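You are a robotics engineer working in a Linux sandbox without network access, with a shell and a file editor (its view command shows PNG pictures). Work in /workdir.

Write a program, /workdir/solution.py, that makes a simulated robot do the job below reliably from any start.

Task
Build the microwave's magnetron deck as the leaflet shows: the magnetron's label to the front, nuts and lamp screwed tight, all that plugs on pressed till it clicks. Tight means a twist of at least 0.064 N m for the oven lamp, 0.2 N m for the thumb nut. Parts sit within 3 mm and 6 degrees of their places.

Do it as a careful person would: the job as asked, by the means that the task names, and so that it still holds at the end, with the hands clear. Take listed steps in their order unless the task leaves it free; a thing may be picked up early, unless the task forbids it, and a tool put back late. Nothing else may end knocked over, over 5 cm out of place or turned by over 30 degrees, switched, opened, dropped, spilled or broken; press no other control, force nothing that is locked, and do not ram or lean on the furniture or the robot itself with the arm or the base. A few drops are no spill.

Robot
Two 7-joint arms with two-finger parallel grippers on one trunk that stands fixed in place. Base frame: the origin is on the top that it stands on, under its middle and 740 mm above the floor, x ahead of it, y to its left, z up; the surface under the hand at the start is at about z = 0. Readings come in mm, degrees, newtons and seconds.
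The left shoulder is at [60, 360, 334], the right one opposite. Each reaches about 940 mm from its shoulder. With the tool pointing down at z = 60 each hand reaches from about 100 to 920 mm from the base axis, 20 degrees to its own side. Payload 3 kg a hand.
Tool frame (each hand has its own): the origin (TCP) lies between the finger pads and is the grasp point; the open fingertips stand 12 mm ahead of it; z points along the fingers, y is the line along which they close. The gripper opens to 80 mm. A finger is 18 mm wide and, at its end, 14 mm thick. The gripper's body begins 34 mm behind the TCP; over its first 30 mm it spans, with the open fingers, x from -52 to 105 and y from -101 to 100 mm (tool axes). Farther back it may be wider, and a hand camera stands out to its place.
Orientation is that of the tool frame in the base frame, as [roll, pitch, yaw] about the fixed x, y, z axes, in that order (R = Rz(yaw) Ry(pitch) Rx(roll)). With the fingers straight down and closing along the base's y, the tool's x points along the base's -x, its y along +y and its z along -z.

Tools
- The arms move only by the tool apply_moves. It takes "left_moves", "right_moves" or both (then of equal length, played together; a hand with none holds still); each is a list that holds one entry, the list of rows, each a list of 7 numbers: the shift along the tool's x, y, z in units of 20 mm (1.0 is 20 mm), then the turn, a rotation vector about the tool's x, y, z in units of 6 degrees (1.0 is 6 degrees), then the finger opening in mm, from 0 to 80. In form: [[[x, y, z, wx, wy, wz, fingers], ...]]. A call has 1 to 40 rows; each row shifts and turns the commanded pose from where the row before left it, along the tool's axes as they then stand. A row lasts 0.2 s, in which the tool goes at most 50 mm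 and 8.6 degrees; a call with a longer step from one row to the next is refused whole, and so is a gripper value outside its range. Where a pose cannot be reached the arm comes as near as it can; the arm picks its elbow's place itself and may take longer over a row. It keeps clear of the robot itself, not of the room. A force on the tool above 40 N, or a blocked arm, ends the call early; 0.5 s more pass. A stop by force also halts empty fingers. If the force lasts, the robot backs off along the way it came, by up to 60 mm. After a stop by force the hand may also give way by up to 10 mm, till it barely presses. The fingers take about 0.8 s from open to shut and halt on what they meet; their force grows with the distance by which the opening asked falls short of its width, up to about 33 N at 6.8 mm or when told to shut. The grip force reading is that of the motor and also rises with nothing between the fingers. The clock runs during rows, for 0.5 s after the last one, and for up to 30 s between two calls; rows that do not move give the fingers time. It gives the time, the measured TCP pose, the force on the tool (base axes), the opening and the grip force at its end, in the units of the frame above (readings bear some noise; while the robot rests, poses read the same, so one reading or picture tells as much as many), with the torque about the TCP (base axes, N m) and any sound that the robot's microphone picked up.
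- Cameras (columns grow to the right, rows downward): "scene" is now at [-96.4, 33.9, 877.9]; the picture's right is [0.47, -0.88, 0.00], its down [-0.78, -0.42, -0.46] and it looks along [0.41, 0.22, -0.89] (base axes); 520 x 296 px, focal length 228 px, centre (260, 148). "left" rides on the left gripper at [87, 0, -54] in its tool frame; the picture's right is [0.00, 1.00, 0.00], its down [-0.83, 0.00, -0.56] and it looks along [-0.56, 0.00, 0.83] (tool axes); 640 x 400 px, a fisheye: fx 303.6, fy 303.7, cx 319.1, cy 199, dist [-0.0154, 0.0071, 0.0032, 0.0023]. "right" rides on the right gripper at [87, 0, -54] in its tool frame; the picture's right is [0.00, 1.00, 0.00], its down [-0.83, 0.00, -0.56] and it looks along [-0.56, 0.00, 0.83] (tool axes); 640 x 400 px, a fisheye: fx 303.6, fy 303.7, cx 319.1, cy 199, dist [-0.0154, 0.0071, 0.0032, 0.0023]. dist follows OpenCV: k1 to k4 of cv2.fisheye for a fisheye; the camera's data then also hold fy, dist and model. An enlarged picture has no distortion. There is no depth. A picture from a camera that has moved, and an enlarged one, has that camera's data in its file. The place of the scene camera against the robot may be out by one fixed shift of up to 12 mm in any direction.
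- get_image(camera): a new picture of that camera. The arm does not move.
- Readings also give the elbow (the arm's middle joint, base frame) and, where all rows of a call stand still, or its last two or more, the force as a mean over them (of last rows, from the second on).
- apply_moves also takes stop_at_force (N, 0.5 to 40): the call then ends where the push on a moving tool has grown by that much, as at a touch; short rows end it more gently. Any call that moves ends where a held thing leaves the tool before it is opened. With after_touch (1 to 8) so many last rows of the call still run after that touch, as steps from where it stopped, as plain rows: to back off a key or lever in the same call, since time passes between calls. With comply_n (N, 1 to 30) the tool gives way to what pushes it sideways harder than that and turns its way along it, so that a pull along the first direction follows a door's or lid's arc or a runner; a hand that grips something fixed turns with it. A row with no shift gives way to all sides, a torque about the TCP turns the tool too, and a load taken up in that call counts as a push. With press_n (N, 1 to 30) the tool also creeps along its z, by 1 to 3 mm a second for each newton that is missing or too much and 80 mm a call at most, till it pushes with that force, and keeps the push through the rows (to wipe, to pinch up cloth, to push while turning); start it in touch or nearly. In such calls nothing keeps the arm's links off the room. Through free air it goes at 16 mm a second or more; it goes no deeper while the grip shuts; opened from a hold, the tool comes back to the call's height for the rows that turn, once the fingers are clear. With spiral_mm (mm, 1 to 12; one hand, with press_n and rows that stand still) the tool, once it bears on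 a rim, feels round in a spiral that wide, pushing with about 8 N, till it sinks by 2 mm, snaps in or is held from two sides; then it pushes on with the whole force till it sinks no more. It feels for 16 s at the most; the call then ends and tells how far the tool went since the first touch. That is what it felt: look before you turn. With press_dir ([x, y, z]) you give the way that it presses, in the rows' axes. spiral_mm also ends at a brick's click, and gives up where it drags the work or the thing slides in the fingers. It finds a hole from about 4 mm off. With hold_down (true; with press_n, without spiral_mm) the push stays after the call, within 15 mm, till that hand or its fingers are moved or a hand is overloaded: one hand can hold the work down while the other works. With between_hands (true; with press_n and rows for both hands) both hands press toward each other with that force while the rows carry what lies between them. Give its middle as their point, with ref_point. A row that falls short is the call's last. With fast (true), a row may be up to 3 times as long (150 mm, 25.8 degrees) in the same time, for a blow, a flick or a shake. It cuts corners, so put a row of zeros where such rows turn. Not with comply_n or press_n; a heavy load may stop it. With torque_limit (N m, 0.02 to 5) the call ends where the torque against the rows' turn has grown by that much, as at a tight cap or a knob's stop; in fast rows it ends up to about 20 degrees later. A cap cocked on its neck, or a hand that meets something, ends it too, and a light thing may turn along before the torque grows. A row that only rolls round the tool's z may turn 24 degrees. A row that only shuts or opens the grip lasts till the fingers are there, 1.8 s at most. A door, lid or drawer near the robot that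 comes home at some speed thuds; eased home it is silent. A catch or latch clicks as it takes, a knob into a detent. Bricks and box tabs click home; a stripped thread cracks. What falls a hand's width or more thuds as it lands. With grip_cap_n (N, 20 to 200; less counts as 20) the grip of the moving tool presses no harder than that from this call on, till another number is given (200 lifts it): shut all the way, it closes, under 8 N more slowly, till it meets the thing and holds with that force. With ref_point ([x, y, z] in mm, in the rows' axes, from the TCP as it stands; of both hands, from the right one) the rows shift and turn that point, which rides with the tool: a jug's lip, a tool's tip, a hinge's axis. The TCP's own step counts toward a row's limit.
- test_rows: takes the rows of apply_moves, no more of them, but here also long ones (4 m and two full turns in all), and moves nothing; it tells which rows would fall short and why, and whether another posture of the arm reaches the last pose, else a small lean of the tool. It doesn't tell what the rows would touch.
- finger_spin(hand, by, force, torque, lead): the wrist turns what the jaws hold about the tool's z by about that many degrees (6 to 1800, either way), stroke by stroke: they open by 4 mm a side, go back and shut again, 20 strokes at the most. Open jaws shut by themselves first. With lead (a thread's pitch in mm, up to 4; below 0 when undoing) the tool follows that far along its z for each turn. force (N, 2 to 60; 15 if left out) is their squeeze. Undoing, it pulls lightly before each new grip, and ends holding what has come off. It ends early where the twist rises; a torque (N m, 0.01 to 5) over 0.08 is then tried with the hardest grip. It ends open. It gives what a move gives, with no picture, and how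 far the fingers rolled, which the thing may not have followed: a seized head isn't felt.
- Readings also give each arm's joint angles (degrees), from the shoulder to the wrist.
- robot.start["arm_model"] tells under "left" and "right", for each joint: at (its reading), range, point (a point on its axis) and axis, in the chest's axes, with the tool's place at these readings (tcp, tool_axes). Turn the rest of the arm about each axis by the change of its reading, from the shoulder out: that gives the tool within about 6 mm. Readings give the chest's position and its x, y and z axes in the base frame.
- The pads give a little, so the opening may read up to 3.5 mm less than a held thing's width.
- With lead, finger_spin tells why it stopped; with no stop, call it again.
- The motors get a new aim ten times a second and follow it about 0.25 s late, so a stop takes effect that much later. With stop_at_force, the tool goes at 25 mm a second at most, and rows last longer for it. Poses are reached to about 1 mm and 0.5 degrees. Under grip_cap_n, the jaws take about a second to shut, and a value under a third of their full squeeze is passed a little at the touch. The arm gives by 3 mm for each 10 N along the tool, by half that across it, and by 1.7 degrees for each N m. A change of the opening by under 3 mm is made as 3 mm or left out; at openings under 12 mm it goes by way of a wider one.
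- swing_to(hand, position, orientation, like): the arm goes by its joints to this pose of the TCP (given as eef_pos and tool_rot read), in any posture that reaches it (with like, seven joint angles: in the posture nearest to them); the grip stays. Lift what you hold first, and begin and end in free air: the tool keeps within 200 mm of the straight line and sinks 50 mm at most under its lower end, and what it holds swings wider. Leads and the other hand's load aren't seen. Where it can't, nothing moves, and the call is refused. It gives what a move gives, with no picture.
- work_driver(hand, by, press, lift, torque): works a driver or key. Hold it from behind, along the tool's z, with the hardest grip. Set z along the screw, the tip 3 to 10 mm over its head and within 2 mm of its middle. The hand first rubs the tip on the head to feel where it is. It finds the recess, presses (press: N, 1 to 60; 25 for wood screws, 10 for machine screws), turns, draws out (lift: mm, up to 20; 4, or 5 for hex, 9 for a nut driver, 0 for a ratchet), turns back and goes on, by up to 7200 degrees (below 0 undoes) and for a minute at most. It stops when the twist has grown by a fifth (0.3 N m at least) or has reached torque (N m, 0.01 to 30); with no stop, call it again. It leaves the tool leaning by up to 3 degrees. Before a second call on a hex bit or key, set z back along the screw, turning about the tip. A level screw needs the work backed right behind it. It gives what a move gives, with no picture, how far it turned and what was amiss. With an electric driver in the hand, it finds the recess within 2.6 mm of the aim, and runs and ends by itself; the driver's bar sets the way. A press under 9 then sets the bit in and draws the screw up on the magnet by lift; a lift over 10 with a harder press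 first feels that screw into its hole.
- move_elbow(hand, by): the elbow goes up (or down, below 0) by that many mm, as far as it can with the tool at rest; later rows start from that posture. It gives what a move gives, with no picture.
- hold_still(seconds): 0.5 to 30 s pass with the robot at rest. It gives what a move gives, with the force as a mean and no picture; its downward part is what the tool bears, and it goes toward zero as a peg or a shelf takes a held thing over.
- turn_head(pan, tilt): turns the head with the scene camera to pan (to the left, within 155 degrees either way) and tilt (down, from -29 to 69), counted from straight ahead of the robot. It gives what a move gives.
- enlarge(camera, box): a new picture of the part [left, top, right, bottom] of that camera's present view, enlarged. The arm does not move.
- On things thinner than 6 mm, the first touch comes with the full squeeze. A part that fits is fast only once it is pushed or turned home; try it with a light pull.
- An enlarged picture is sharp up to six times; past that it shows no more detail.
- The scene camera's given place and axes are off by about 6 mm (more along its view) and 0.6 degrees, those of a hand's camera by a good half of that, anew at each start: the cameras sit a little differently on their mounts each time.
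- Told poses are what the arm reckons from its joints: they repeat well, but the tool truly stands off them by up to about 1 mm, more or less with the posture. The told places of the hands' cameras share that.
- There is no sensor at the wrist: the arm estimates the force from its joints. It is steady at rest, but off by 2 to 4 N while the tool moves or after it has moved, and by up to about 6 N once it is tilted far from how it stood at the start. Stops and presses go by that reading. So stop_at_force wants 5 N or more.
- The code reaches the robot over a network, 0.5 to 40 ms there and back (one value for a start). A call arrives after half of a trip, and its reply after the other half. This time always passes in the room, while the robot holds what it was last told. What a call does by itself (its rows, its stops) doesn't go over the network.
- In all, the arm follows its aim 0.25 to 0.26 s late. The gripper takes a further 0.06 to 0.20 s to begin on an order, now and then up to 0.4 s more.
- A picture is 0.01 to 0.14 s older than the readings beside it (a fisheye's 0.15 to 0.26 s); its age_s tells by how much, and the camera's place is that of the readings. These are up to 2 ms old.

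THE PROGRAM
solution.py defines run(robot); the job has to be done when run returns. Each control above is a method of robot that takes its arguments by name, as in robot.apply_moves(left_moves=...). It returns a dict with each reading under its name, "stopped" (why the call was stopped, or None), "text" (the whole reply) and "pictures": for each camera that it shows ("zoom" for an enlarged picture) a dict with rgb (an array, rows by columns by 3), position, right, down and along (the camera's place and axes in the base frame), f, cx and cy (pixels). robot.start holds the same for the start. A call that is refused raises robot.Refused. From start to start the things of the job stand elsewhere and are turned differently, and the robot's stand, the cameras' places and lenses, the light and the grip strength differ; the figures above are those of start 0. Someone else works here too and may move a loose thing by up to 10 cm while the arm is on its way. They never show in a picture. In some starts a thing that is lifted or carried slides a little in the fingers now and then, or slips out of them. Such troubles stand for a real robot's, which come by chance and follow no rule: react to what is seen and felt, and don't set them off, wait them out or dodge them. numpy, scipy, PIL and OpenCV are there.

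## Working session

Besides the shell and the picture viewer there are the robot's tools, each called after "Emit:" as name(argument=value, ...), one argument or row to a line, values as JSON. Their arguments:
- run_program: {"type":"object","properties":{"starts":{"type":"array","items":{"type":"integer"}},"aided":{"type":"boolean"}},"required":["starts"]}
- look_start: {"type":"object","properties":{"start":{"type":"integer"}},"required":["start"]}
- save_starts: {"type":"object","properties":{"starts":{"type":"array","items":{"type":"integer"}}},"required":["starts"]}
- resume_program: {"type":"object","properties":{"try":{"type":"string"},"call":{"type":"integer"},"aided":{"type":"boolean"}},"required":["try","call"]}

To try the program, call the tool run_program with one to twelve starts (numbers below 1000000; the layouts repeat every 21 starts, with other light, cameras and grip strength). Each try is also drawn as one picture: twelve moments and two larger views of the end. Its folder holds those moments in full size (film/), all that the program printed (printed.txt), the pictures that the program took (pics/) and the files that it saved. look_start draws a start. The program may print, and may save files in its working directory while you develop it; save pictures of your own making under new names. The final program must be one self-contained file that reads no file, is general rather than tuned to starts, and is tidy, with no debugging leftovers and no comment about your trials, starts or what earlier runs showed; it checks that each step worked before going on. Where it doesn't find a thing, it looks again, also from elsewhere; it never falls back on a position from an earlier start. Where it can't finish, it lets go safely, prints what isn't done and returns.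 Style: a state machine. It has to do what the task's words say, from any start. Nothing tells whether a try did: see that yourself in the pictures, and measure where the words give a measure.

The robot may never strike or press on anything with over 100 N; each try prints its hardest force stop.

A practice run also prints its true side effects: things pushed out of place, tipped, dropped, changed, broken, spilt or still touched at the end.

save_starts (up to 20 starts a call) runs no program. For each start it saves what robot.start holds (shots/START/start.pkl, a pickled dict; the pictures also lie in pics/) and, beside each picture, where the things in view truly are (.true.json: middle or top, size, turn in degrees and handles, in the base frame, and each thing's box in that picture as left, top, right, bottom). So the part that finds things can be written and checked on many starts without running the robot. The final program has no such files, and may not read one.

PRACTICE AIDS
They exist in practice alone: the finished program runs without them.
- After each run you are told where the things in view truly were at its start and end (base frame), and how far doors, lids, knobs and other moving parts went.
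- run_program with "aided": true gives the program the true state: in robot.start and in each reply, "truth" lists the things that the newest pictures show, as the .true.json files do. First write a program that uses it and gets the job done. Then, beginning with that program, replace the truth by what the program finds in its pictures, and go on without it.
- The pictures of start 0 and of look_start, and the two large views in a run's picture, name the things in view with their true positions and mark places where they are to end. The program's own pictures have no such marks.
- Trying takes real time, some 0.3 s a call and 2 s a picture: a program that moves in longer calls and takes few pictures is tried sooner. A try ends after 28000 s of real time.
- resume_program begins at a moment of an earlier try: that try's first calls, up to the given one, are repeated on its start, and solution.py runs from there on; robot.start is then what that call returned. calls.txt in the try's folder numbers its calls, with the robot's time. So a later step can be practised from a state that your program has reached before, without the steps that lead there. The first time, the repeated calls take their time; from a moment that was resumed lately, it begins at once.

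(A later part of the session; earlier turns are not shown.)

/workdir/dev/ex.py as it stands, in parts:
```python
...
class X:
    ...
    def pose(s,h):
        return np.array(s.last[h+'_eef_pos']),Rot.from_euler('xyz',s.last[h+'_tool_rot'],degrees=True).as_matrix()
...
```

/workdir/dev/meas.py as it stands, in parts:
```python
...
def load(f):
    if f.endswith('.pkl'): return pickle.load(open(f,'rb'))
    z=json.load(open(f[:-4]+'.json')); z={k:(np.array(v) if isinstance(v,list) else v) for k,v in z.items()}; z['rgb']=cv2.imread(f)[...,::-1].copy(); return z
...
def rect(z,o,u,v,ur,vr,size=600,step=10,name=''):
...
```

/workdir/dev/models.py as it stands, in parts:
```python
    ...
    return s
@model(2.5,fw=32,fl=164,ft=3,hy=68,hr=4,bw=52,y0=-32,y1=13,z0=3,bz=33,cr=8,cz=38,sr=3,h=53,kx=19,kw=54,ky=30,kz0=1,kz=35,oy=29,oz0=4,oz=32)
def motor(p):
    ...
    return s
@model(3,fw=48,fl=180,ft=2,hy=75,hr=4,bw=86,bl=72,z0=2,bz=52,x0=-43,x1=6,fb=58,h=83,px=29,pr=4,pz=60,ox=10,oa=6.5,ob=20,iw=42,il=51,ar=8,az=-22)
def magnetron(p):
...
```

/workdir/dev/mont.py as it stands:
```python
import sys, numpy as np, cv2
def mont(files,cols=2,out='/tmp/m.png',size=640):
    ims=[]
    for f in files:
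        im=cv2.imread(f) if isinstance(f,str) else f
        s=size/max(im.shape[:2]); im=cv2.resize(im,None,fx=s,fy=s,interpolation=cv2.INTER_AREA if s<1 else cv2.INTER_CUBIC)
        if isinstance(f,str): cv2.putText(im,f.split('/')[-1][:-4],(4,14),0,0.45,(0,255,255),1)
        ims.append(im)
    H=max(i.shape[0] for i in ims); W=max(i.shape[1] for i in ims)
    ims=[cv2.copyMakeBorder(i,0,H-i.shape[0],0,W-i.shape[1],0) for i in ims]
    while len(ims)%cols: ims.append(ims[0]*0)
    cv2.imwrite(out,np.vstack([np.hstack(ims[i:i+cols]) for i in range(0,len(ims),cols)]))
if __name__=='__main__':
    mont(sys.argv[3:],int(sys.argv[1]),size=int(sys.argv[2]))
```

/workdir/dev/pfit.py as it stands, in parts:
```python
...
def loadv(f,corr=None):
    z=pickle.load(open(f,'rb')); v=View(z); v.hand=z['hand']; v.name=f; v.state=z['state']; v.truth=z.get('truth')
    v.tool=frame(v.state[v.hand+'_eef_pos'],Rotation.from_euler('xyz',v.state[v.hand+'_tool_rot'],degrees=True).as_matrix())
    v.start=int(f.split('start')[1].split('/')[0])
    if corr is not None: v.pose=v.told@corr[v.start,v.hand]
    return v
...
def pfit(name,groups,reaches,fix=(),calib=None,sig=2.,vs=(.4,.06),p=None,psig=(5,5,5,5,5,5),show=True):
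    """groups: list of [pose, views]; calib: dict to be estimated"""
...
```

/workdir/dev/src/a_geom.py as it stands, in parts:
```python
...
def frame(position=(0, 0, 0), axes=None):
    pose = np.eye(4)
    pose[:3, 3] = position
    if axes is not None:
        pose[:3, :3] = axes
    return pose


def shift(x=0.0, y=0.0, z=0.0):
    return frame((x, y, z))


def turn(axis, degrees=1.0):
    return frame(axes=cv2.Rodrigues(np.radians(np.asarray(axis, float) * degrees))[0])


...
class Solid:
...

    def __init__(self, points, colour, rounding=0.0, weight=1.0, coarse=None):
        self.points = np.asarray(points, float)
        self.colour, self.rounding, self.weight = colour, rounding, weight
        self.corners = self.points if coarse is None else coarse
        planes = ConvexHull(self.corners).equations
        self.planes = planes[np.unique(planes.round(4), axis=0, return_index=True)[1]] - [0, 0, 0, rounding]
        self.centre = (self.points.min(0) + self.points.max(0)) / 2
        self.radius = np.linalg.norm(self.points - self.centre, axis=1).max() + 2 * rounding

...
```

View /tmp/m.png

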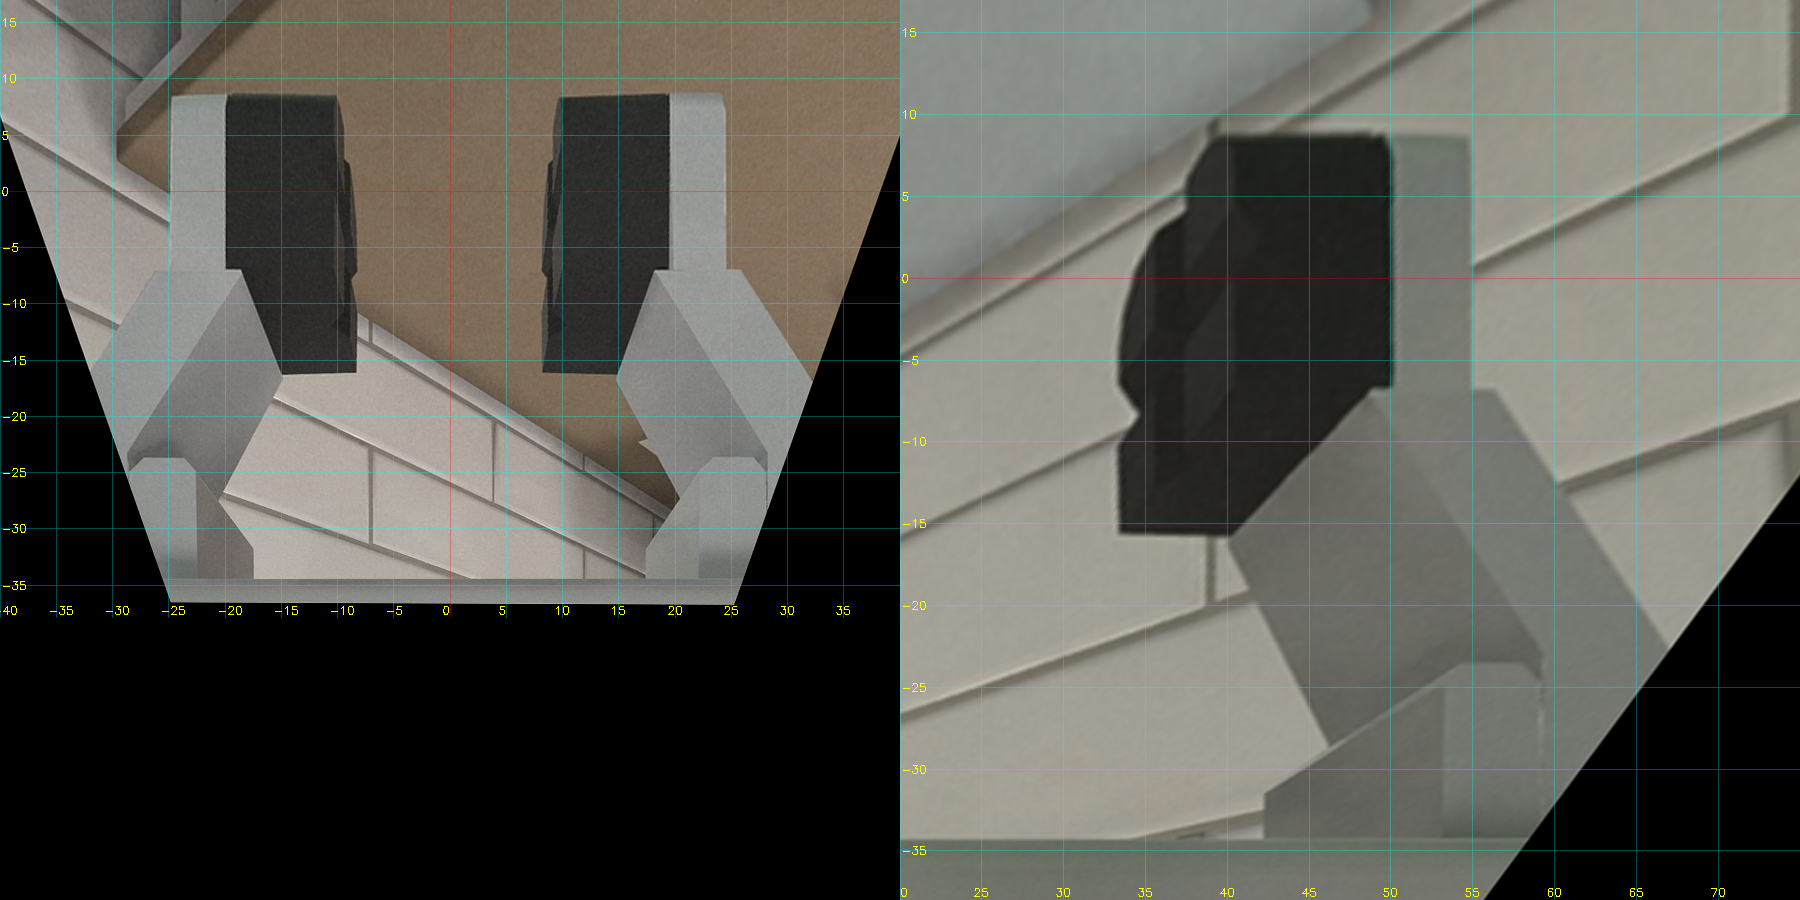

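```bash
cd /workdir/dev; sed -i 's/def __init__(self, points, colour, rounding/def __init__(self, points, colour=None, rounding/' src/a_geom.py
cat > fit_fing.py <<'EOF'
from pfit import *
q,cal,T=pickle.load(open('deck3.pkl','rb'))
I=[]
for w in(20,40,80):
    G=[]
    for f in sorted(glob.glob(f'../runs/008_start*/own_*_{w}.pkl')): v=loadv(f,cal); G.append([v.tool,[v]])
    fq,ims=pfit(f'fingers{w}',G,[-2,-1,1,.7,.5,.4],psig=[.001]*6,vs=(.3,.05),fix=('xa','xb','c'),sig=1); I+=ims[:1]
mont(I,3,size=600)
EOF
python3 fit_fing.py | grep -v "pose \["
cat > fit_parts.py <<'EOF'
from pfit import *
import sys,re
q,cal,T=pickle.load(open('deck3.pkl','rb'))
def truth(s,name):
    for l in open(f'../runs/007_start{s}/log.txt'):
        if l.startswith('{') and eval(l)['name'].split()[-1]==name: return eval(l)
ZC=dict(grommet=6,gasket=2,nut=7.5,cutout=12.5,relay=12,boot=9.5,fuse=0,lamp=27,lid=11.5,wheel=14,capacitor=44.5,duct=50,motor=26.5,magnetron=30.5)
try: res=pickle.load(open('parts.pkl','rb'))
except: res={}
for name in sys.argv[2:]:
    G=[]
    for s in(2,4):
        t=truth(s,name); vs=[loadv(f,cal) for f in sorted(glob.glob(f'../runs/007_start{s}/{name}_*.pkl'))]
        if len(vs)<2: continue
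        R=turn(Z,t['yaw'])
        if t['tilt']>60:
            R=R@(turn(Y,-t['tilt']) if name=='cutout' else turn(X,t['tilt']))
        if name=='lamp' and s==2: R=turn(Z,t['yaw'])@turn(Y,-93)
        G.append([frame(t['centre'])@R@shift(0,0,-ZC[name]),vs])
    if name=='lamp':
        best=[]
        for k in range(4):
            g=[[frame(truth(2,name)['centre'])@turn(Z,-14+90*k)@turn(Y,93)@shift(0,0,-27),G[0][1]]]; best.append(g[0][0])
        G[0][0]=best[int(os.environ.get('K',0))]
    lying=name in('cutout','relay','lamp','fuse')
    q,ims=pfit(name,G,[-3,-2,2,1.5,1.2,1,.7,.5,.5],psig=(1,1,1 if lying else .3)+((2,2,2) if lying else (.02,.02,1)),vs=(.5,.03),sig=1.5)
    res[name]=(dict(q),[g[0] for g in G]); pickle.dump(ims,open(f'/tmp/ims_{name}.pkl','wb'))
pickle.dump(res,open('parts.pkl','wb'))
n=int(sys.argv[1]); I=[]
for name in sys.argv[2:]:
    ims=pickle.load(open(f'/tmp/ims_{name}.pkl','rb')); I+=[ims[i*len(ims)//n] for i in range(n)]
mont(I,6,out='/tmp/m2.png',size=330)
EOF
python3 fit_parts.py 2 grommet gasket nut cutout relay boot fuse lamp lid wheel capacitor duct motor magnetron
```

```text
fingers20 z0=-5.49 z1=11.79 y0=0.05 y1=9.50 y2=14.38
  view rms [0.24 0.22 0.16 0.01 0.01 0.01] agree [0.6  0.57 0.53 0.6 ]
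fingers40 z0=-5.46 z1=11.80 y0=0.05 y1=9.52 y2=14.32
  view rms [0.22 0.19 0.09 0.01 0.   0.02] agree [0.54 0.58 0.51 0.6 ]
fingers80 z0=-5.45 z1=11.73 y0=0.14 y1=9.54 y2=14.36
  view rms [0.22 0.22 0.07 0.01 0.01 0.03] agree [0.58 0.6  0.52 0.62]
grommet r=9.48 h=11.97 i=3.47
  pose [ 4.8238e+02 -4.2091e+02  2.0000e-01] [-0.  0. -3.] n 5
  pose [ 2.6961e+02 -3.2203e+02 -1.0000e-02] [   0.      0.   -117.99] n 3
  view rms [0.54 0.26 0.07 0.01 0.01 0.  ] agree [0.73 0.69 0.72 0.72 0.67 0.77 0.77 0.72]
gasket r=20.85 h=4.02 i=13.80
  pose [472.79 171.71  17.  ] [ -0.  -0. -90.] n 2
  pose [477.43 269.64  17.03] [ -0.     0.   -90.01] n 2
  view rms [0.72 0.25 0.07 0.01 0.02 0.  ] agree [0.62 0.74 0.62 0.75]
nut r=12.52 z=4.93 h=14.91 i=3.26 b=8.01
  pose [ 298.46 -309.99    8.52] [  0.    -0.   -88.01] n 4
  pose [ 313.81 -209.69    8.37] [  0.     0.   -91.98] n 3
  view rms [0.32 0.26 0.07 0.01 0.01 0.  ] agree [0.5  0.6  0.44 0.93 0.51 0.64 0.92]
cutout r=9.51 z=7.12 h=22.08 i=5.33 k=2.82 t=25.08
  pose [413.61  77.52   9.52] [-146.55  -89.52   91.99] n 5
  pose [460.58  68.24  10.24] [168.83 -89.06  78.02] n 3
  view rms [0.45 0.45 0.07 0.01 0.01 0.  ] agree [0.59 0.5  0.66 0.72 0.72 0.59 0.7  0.73]
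relay a=29.77 b=27.21 h=31.92 px=6.98 pt=1.19 pw=5.82 pl=7.94
  pose [ 511.99 -323.44   14.24] [  90.1     0.24 -155.18] n 5
  view rms [0.63 0.62 0.12 0.01 0.01 0.  ] agree [0.71 0.75 0.64 0.6  0.74]
boot a=35.93 b=20.03 z=8.93 c=35.76 d=19.82 h=18.57
  pose [398.13 139.     0.48] [  0.    -0.   -82.95] n 4
  pose [123.84 -92.07   0.34] [-0.    0.   95.26] n 3
  view rms [0.24 0.33 0.14 0.01 0.01 0.  ] agree [0.66 0.67 0.58 0.49 0.7  0.77 0.15]
fuse r=4.99 l=18.65 c=10.47
  pose [455.27 -99.93  21.5 ] [ 6.000e-02 -1.800e-01 -8.606e+01] n 4
  pose [463.5  -49.07  21.36] [-2.000e-02 -2.000e-02 -9.232e+01] n 4
  view rms [0.6  0.5  0.05 0.01 0.01 0.  ] agree [0.67 0.63 0.55 0.7  0.71 0.65 0.62 0.36]
lamp r0=3.99 z1=3.53? r1=6.77 z2=17.97 z3=25.84 r=12.44 z4=44.56 r5=9.75? z5=48.71? r6=4.02? h=54.01
  pose [464.64 398.84  22.  ] [175.58  87.12 161.85] n 3
  pose [477.77 469.89   7.89] [-8.000e-02  5.300e-01 -8.998e+01] n 3
  view rms [0.5  0.16 0.11 0.   0.01 0.  ] agree [0.6  0.52 0.66 0.51 0.49 0.88]
lid a=55.79 b=63.81 z=10.88 c=16.40 d=39.62 h=22.86
  pose [472.77 247.74   8.3 ] [  0.     0.   -90.25] n 2
  pose [2.3731e+02 5.8297e+02 3.1000e-01] [ -0.    -0.   179.45] n 3
  view rms [0.41 0.39 0.24 0.01 0.01 0.  ] agree [0.63 0.44 0.51 0.57 0.62]
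wheel r=28.01 h=27.95 i=22.37 hr=7.00? hz=14.00? hi=3.20? t=1.99
  pose [4.7219e+02 5.0694e+02 5.0000e-02] [-0.0000e+00 -1.0000e-02 -1.0649e+02] n 4
  pose [4.2110e+01 5.3018e+02 1.8000e-01] [1.000e-02 0.000e+00 2.188e+01] n 4
  view rms [0.51 0.32 0.38 0.01 0.01 0.  ] agree [0.67 0.69 0.69 0.92 0.66 0.61 0.64 0.85]
capacitor a=24.29 b=15.71 r=7.93 z=79.42 c=27.81 d=11.86 h=89.36 lw=24.06 l0=28.00? l1=58.17?
  pose [ 430.88 -324.19    0.54] [  0.    -0.   -67.11] n 4
  pose [ 396.63 -349.14    0.48] [  0.     0.   -47.36] n 3
  view rms [0.48 0.29 0.17 0.01 0.01 0.  ] agree [0.41 0.38 0.35 0.49 0.51 0.42 0.54]
duct a=43.76 b=69.31 t=2.52 z=85.71 c=32.10 d=16.21 h=99.72 ly=44.92 lr=8.55 lz=7.89 li=3.53
  pose [3.0251e+02 4.5757e+02 1.0000e-02] [  -0.    -0.  -109.7] n 3
  pose [ 5.3191e+02  5.9040e+02 -1.0000e-01] [ -0.   -0.  -57.4] n 3
  view rms [0.21 0.27 0.23 0.01 0.01 0.  ] agree [0.33 0.46 0.5  0.28 0.48 0.48]
motor fw=31.61 fl=163.48 ft=3.74 hy=67.83 hr=4.01 bw=53.38 y0=-33.18 y1=11.95 z0=3.85 bz=33.41 cr=8.57 cz=39.83 sr=2.96 h=53.84? kx=18.91 kw=53.91 ky=29.86 kz0=1.08? kz=33.86 oy=29.32 oz0=4.75? oz=32.47?
  pose [ 179.49 -222.84    0.33] [ 0.    0.   97.42] n 2
  pose [ 3.1598e+02 -1.3786e+02  1.0000e-01] [  0.    -0.   -89.25] n 3
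  view rms [0.42 0.69 0.13 0.01 0.01 0.01] agree [0.48 0.19 0.56 0.54 0.74]
magnetron fw=47.74 fl=179.29 ft=2.19 hy=75.76 hr=3.85 bw=85.84 bl=73.78 z0=3.00 bz=52.70 x0=-43.06 x1=4.87 fb=56.08 h=83.41 px=29.92 pr=3.82 pz=59.46? ox=10.05 oa=7.00 ob=19.12? iw=41.86 il=49.78 ar=8.00? az=-22.00?
  pose [280.03 341.66  33.99] [ -0.   -0.  -97.1] n 4
  pose [329.18 452.03  34.23] [-1.0000e-02  0.0000e+00 -1.0511e+02] n 4
  view rms [0.35 0.68 0.3  0.02 0.01 0.01] agree [0.62 0.34 0.49 0.3  0.59 0.38 0.48 0.48]
```

View /tmp/m2.png

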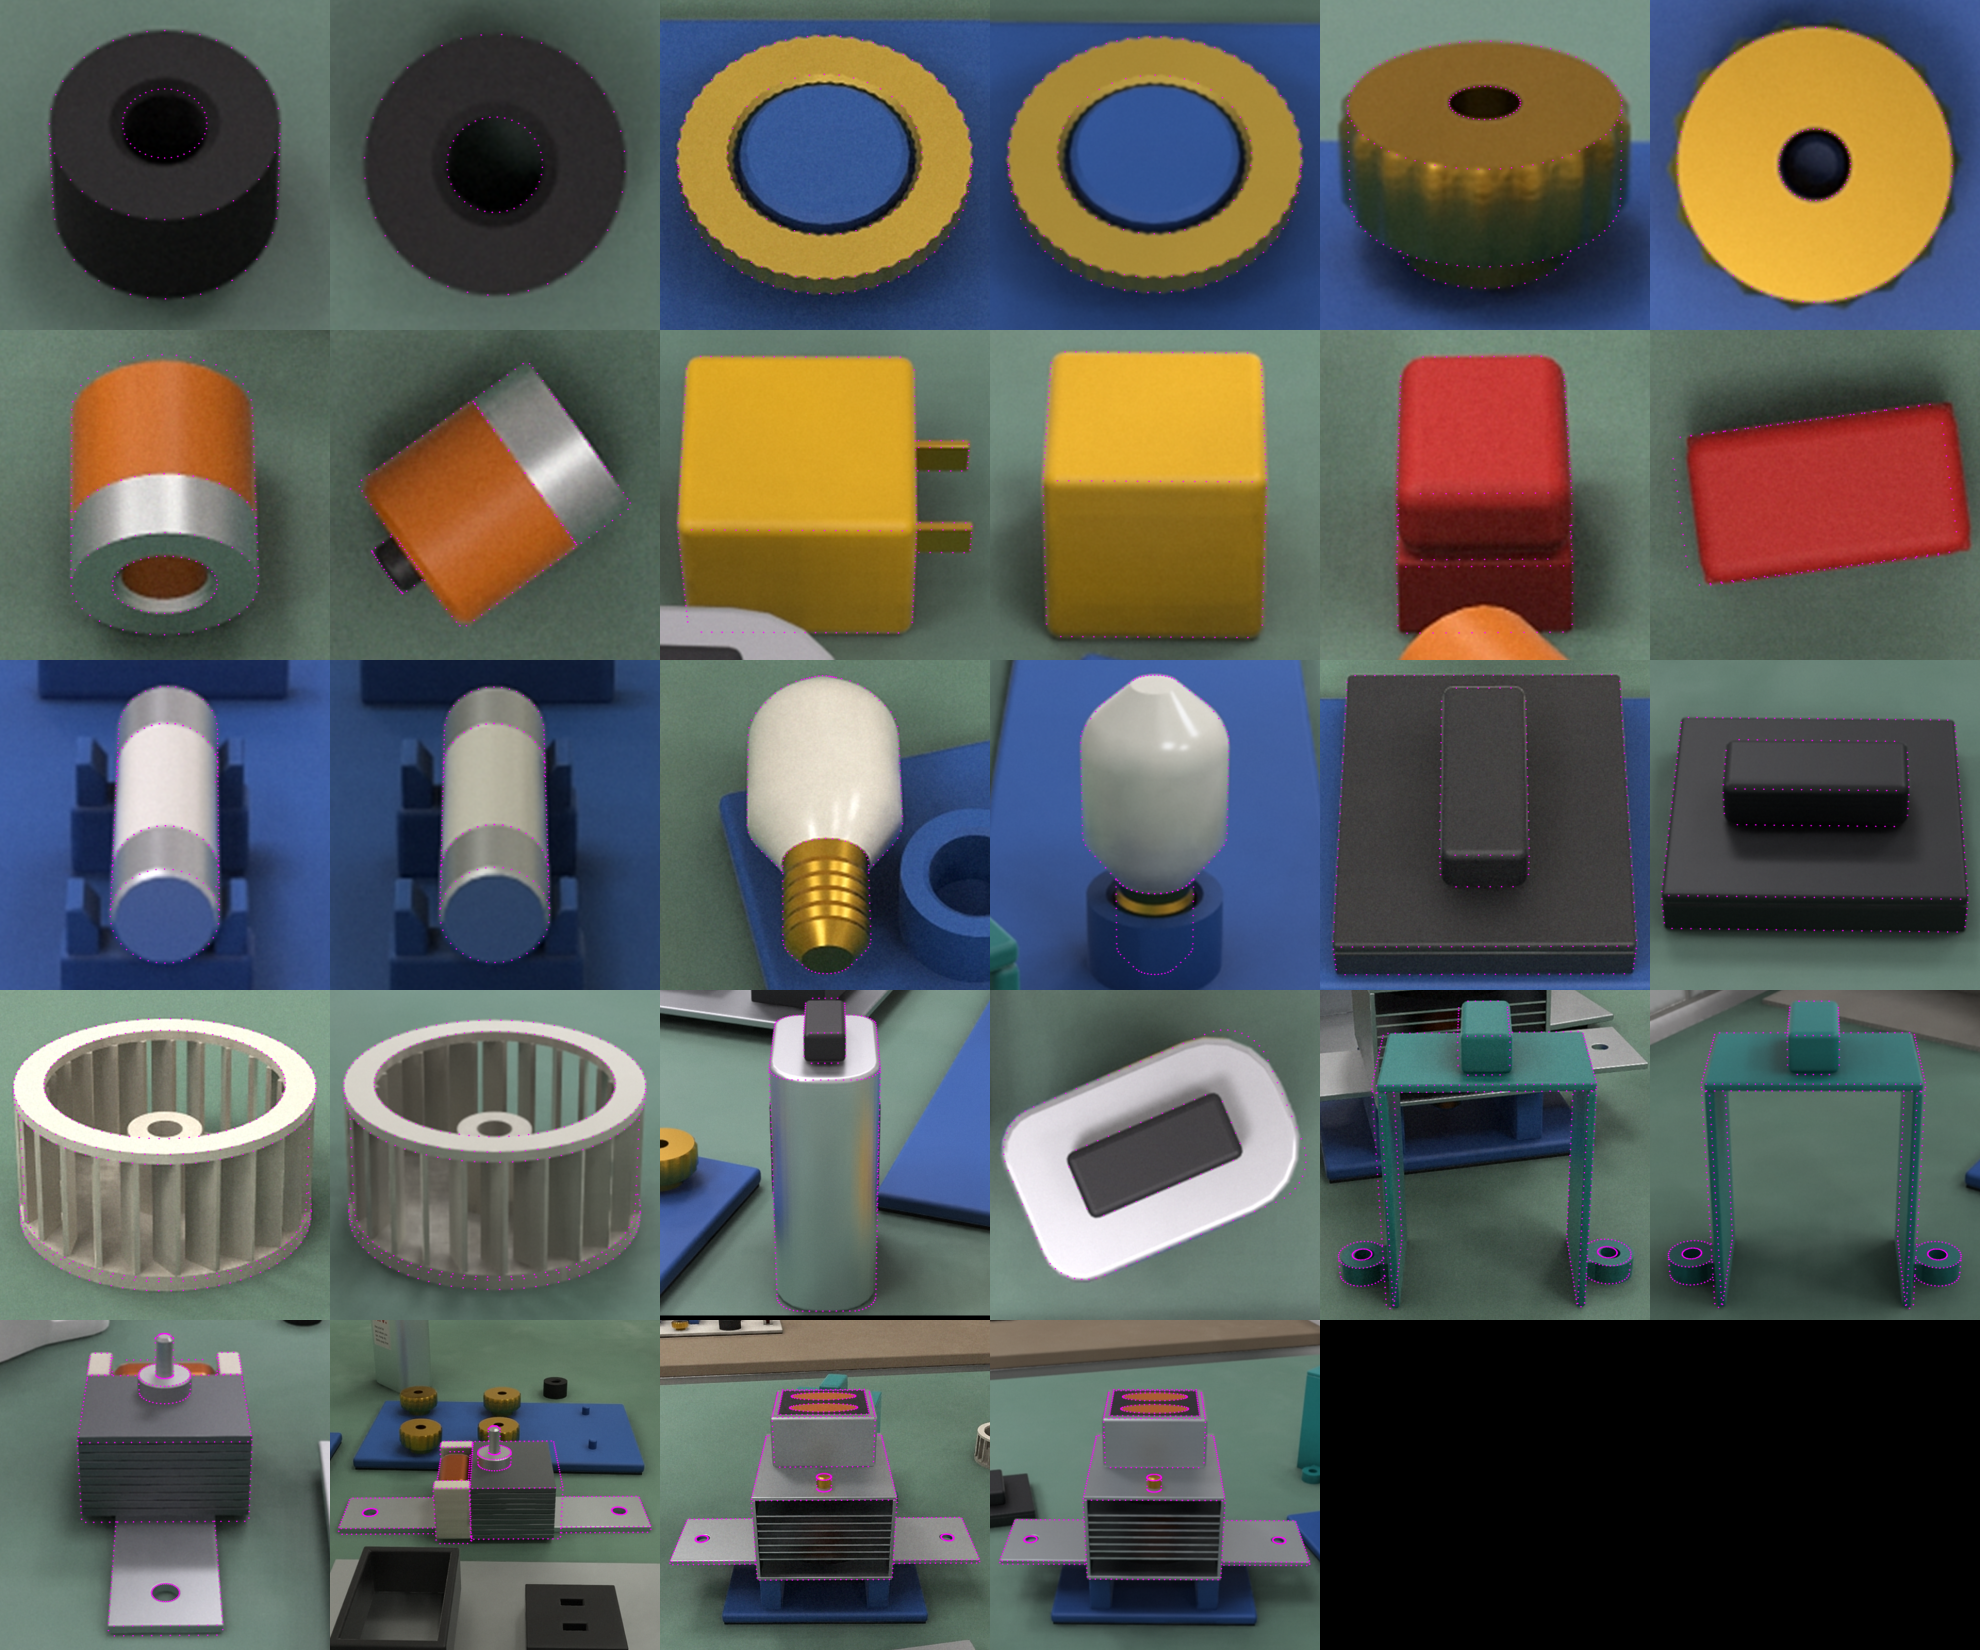

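```bash
cd /workdir/dev; python3 - <<'EOF'
import re
s=open('models.py').read()
s=s.replace("fw=32,fl=164,ft=3,hy=68,hr=4,bw=52,y0=-32,y1=13,z0=3,bz=33,cr=8,cz=38,sr=3,h=53,kx=19,kw=54,ky=30,kz0=1,kz=35","fw=32,fl=164,ft=3,hy=68,hr=4,bw=54,y0=-29,y1=12,z0=3,bz=33,cr=8.5,cz=39,sr=3,h=53,kx=19,kw=54,ky=30,kz0=3,kz=34")
s=s.replace("hy=75,hr=4,bw=86,bl=72,z0=2,bz=52,x0=-43,x1=6,fb=58,h=83,px=29,pr=4,pz=60,ox=10,oa=6.5,ob=20,iw=42,il=51","hy=75,hr=4,bw=86,bl=74,z0=3,bz=53,x0=-43,x1=5,fb=56,h=83,px=30,pr=4,pz=59,ox=10,oa=7,ob=20,iw=42,il=50").replace("fl=180,ft=2,","fl=180,ft=3,")
open('models.py','w').write(s)
s=open('fit_parts.py').read().replace("[-3,-2,2,1.5,1.2,1,.7,.5,.5]","[-3,-2,-1.5,1.2,1,1,.7,.5,.5]"); open('fit_parts.py','w').write(s)
EOF
python3 fit_parts.py 3 motor magnetron | grep -v pose
python3 -c "
from meas import *; from mont import mont
import pfit
q,cal,T=pickle.load(open('deck3.pkl','rb'))
ims=[]
for s in (3,8):
    z=pickle.load(open(f'../shots/{s}/start.pkl','rb'))['pictures']['scene']
    ims.append(rect(z,[0,0,0],[0,-1,0],[1,0,0],(-1000,900),(-250,900),950,50,name=str(s)))
def L(f):
    z=load(f); v=pfit.loadv(f,cal); z['position']=v.pose[:3,3]; z['right'],z['down'],z['along']=v.pose[:3,:3].T; return z
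R=Rot.from_euler('z',-67.11,degrees=True).as_matrix()
a=rect(L('../runs/007_start2/capacitor_None.pkl'),[430.88,-324.19,80],R[:,0],R[:,1],(-35,35),(-25,25),800,5)
R=Rot.from_euler('z',-89.25,degrees=True).as_matrix()
b=rect(L('../runs/007_start4/motor_None.pkl'),[316,-137.86,33],R[:,1],-R[:,0],(-50,50),(-32,32),900,5)
mont(ims+[a,b],2,size=900)
"
```

```text
motor fw=31.61 fl=163.48 ft=3.73 hy=67.86 hr=4.00 bw=53.56 y0=-29.88 y1=11.95 z0=3.90 bz=33.41 cr=8.57 cz=39.81 sr=2.96 h=53.81? kx=18.92 kw=53.91 ky=29.86 kz0=4.06 kz=33.82 oy=29.31 oz0=4.70? oz=32.43?
  view rms [0.41 0.7  0.21 0.01 0.01 0.01] agree [0.57 0.22 0.62 0.61 0.81]
magnetron fw=47.67 fl=177.99 ft=2.30 hy=75.38 hr=3.92 bw=85.61 bl=73.84 z0=2.87 bz=53.04 x0=-42.72 x1=4.87 fb=55.99 h=83.78 px=29.96 pr=3.84 pz=58.40? ox=9.90 oa=6.87 ob=19.04? iw=41.81? il=49.62 ar=8.00? az=-22.00?
  view rms [0.38 0.52 0.22 0.01 0.01 0.01] agree [0.4  0.4  0.52 0.3  0.53 0.43 0.51 0.49]
```

```bash
cd /workdir; ls dev dev/src; wc -l dev/*.py dev/src/*.py
```

```text
dev:
__pycache__
deck.pkl
deck2.pkl
deck3.pkl
ex.py
fit_deck.py
fit_fing.py
fit_parts.py
kin.py
meas.py
models.py
mont.py
mup.py
parts.pkl
pfit.py
src

dev/src:
a_geom.py
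b_shapes.py
c_fit.py
  105 dev/ex.py
   15 dev/fit_deck.py
    8 dev/fit_fing.py
   32 dev/fit_parts.py
   58 dev/kin.py
   27 dev/meas.py
   74 dev/models.py
   14 dev/mont.py
    6 dev/mup.py
   65 dev/pfit.py
  241 dev/src/a_geom.py
    0 dev/src/b_shapes.py
  135 dev/src/c_fit.py
  780 total
```

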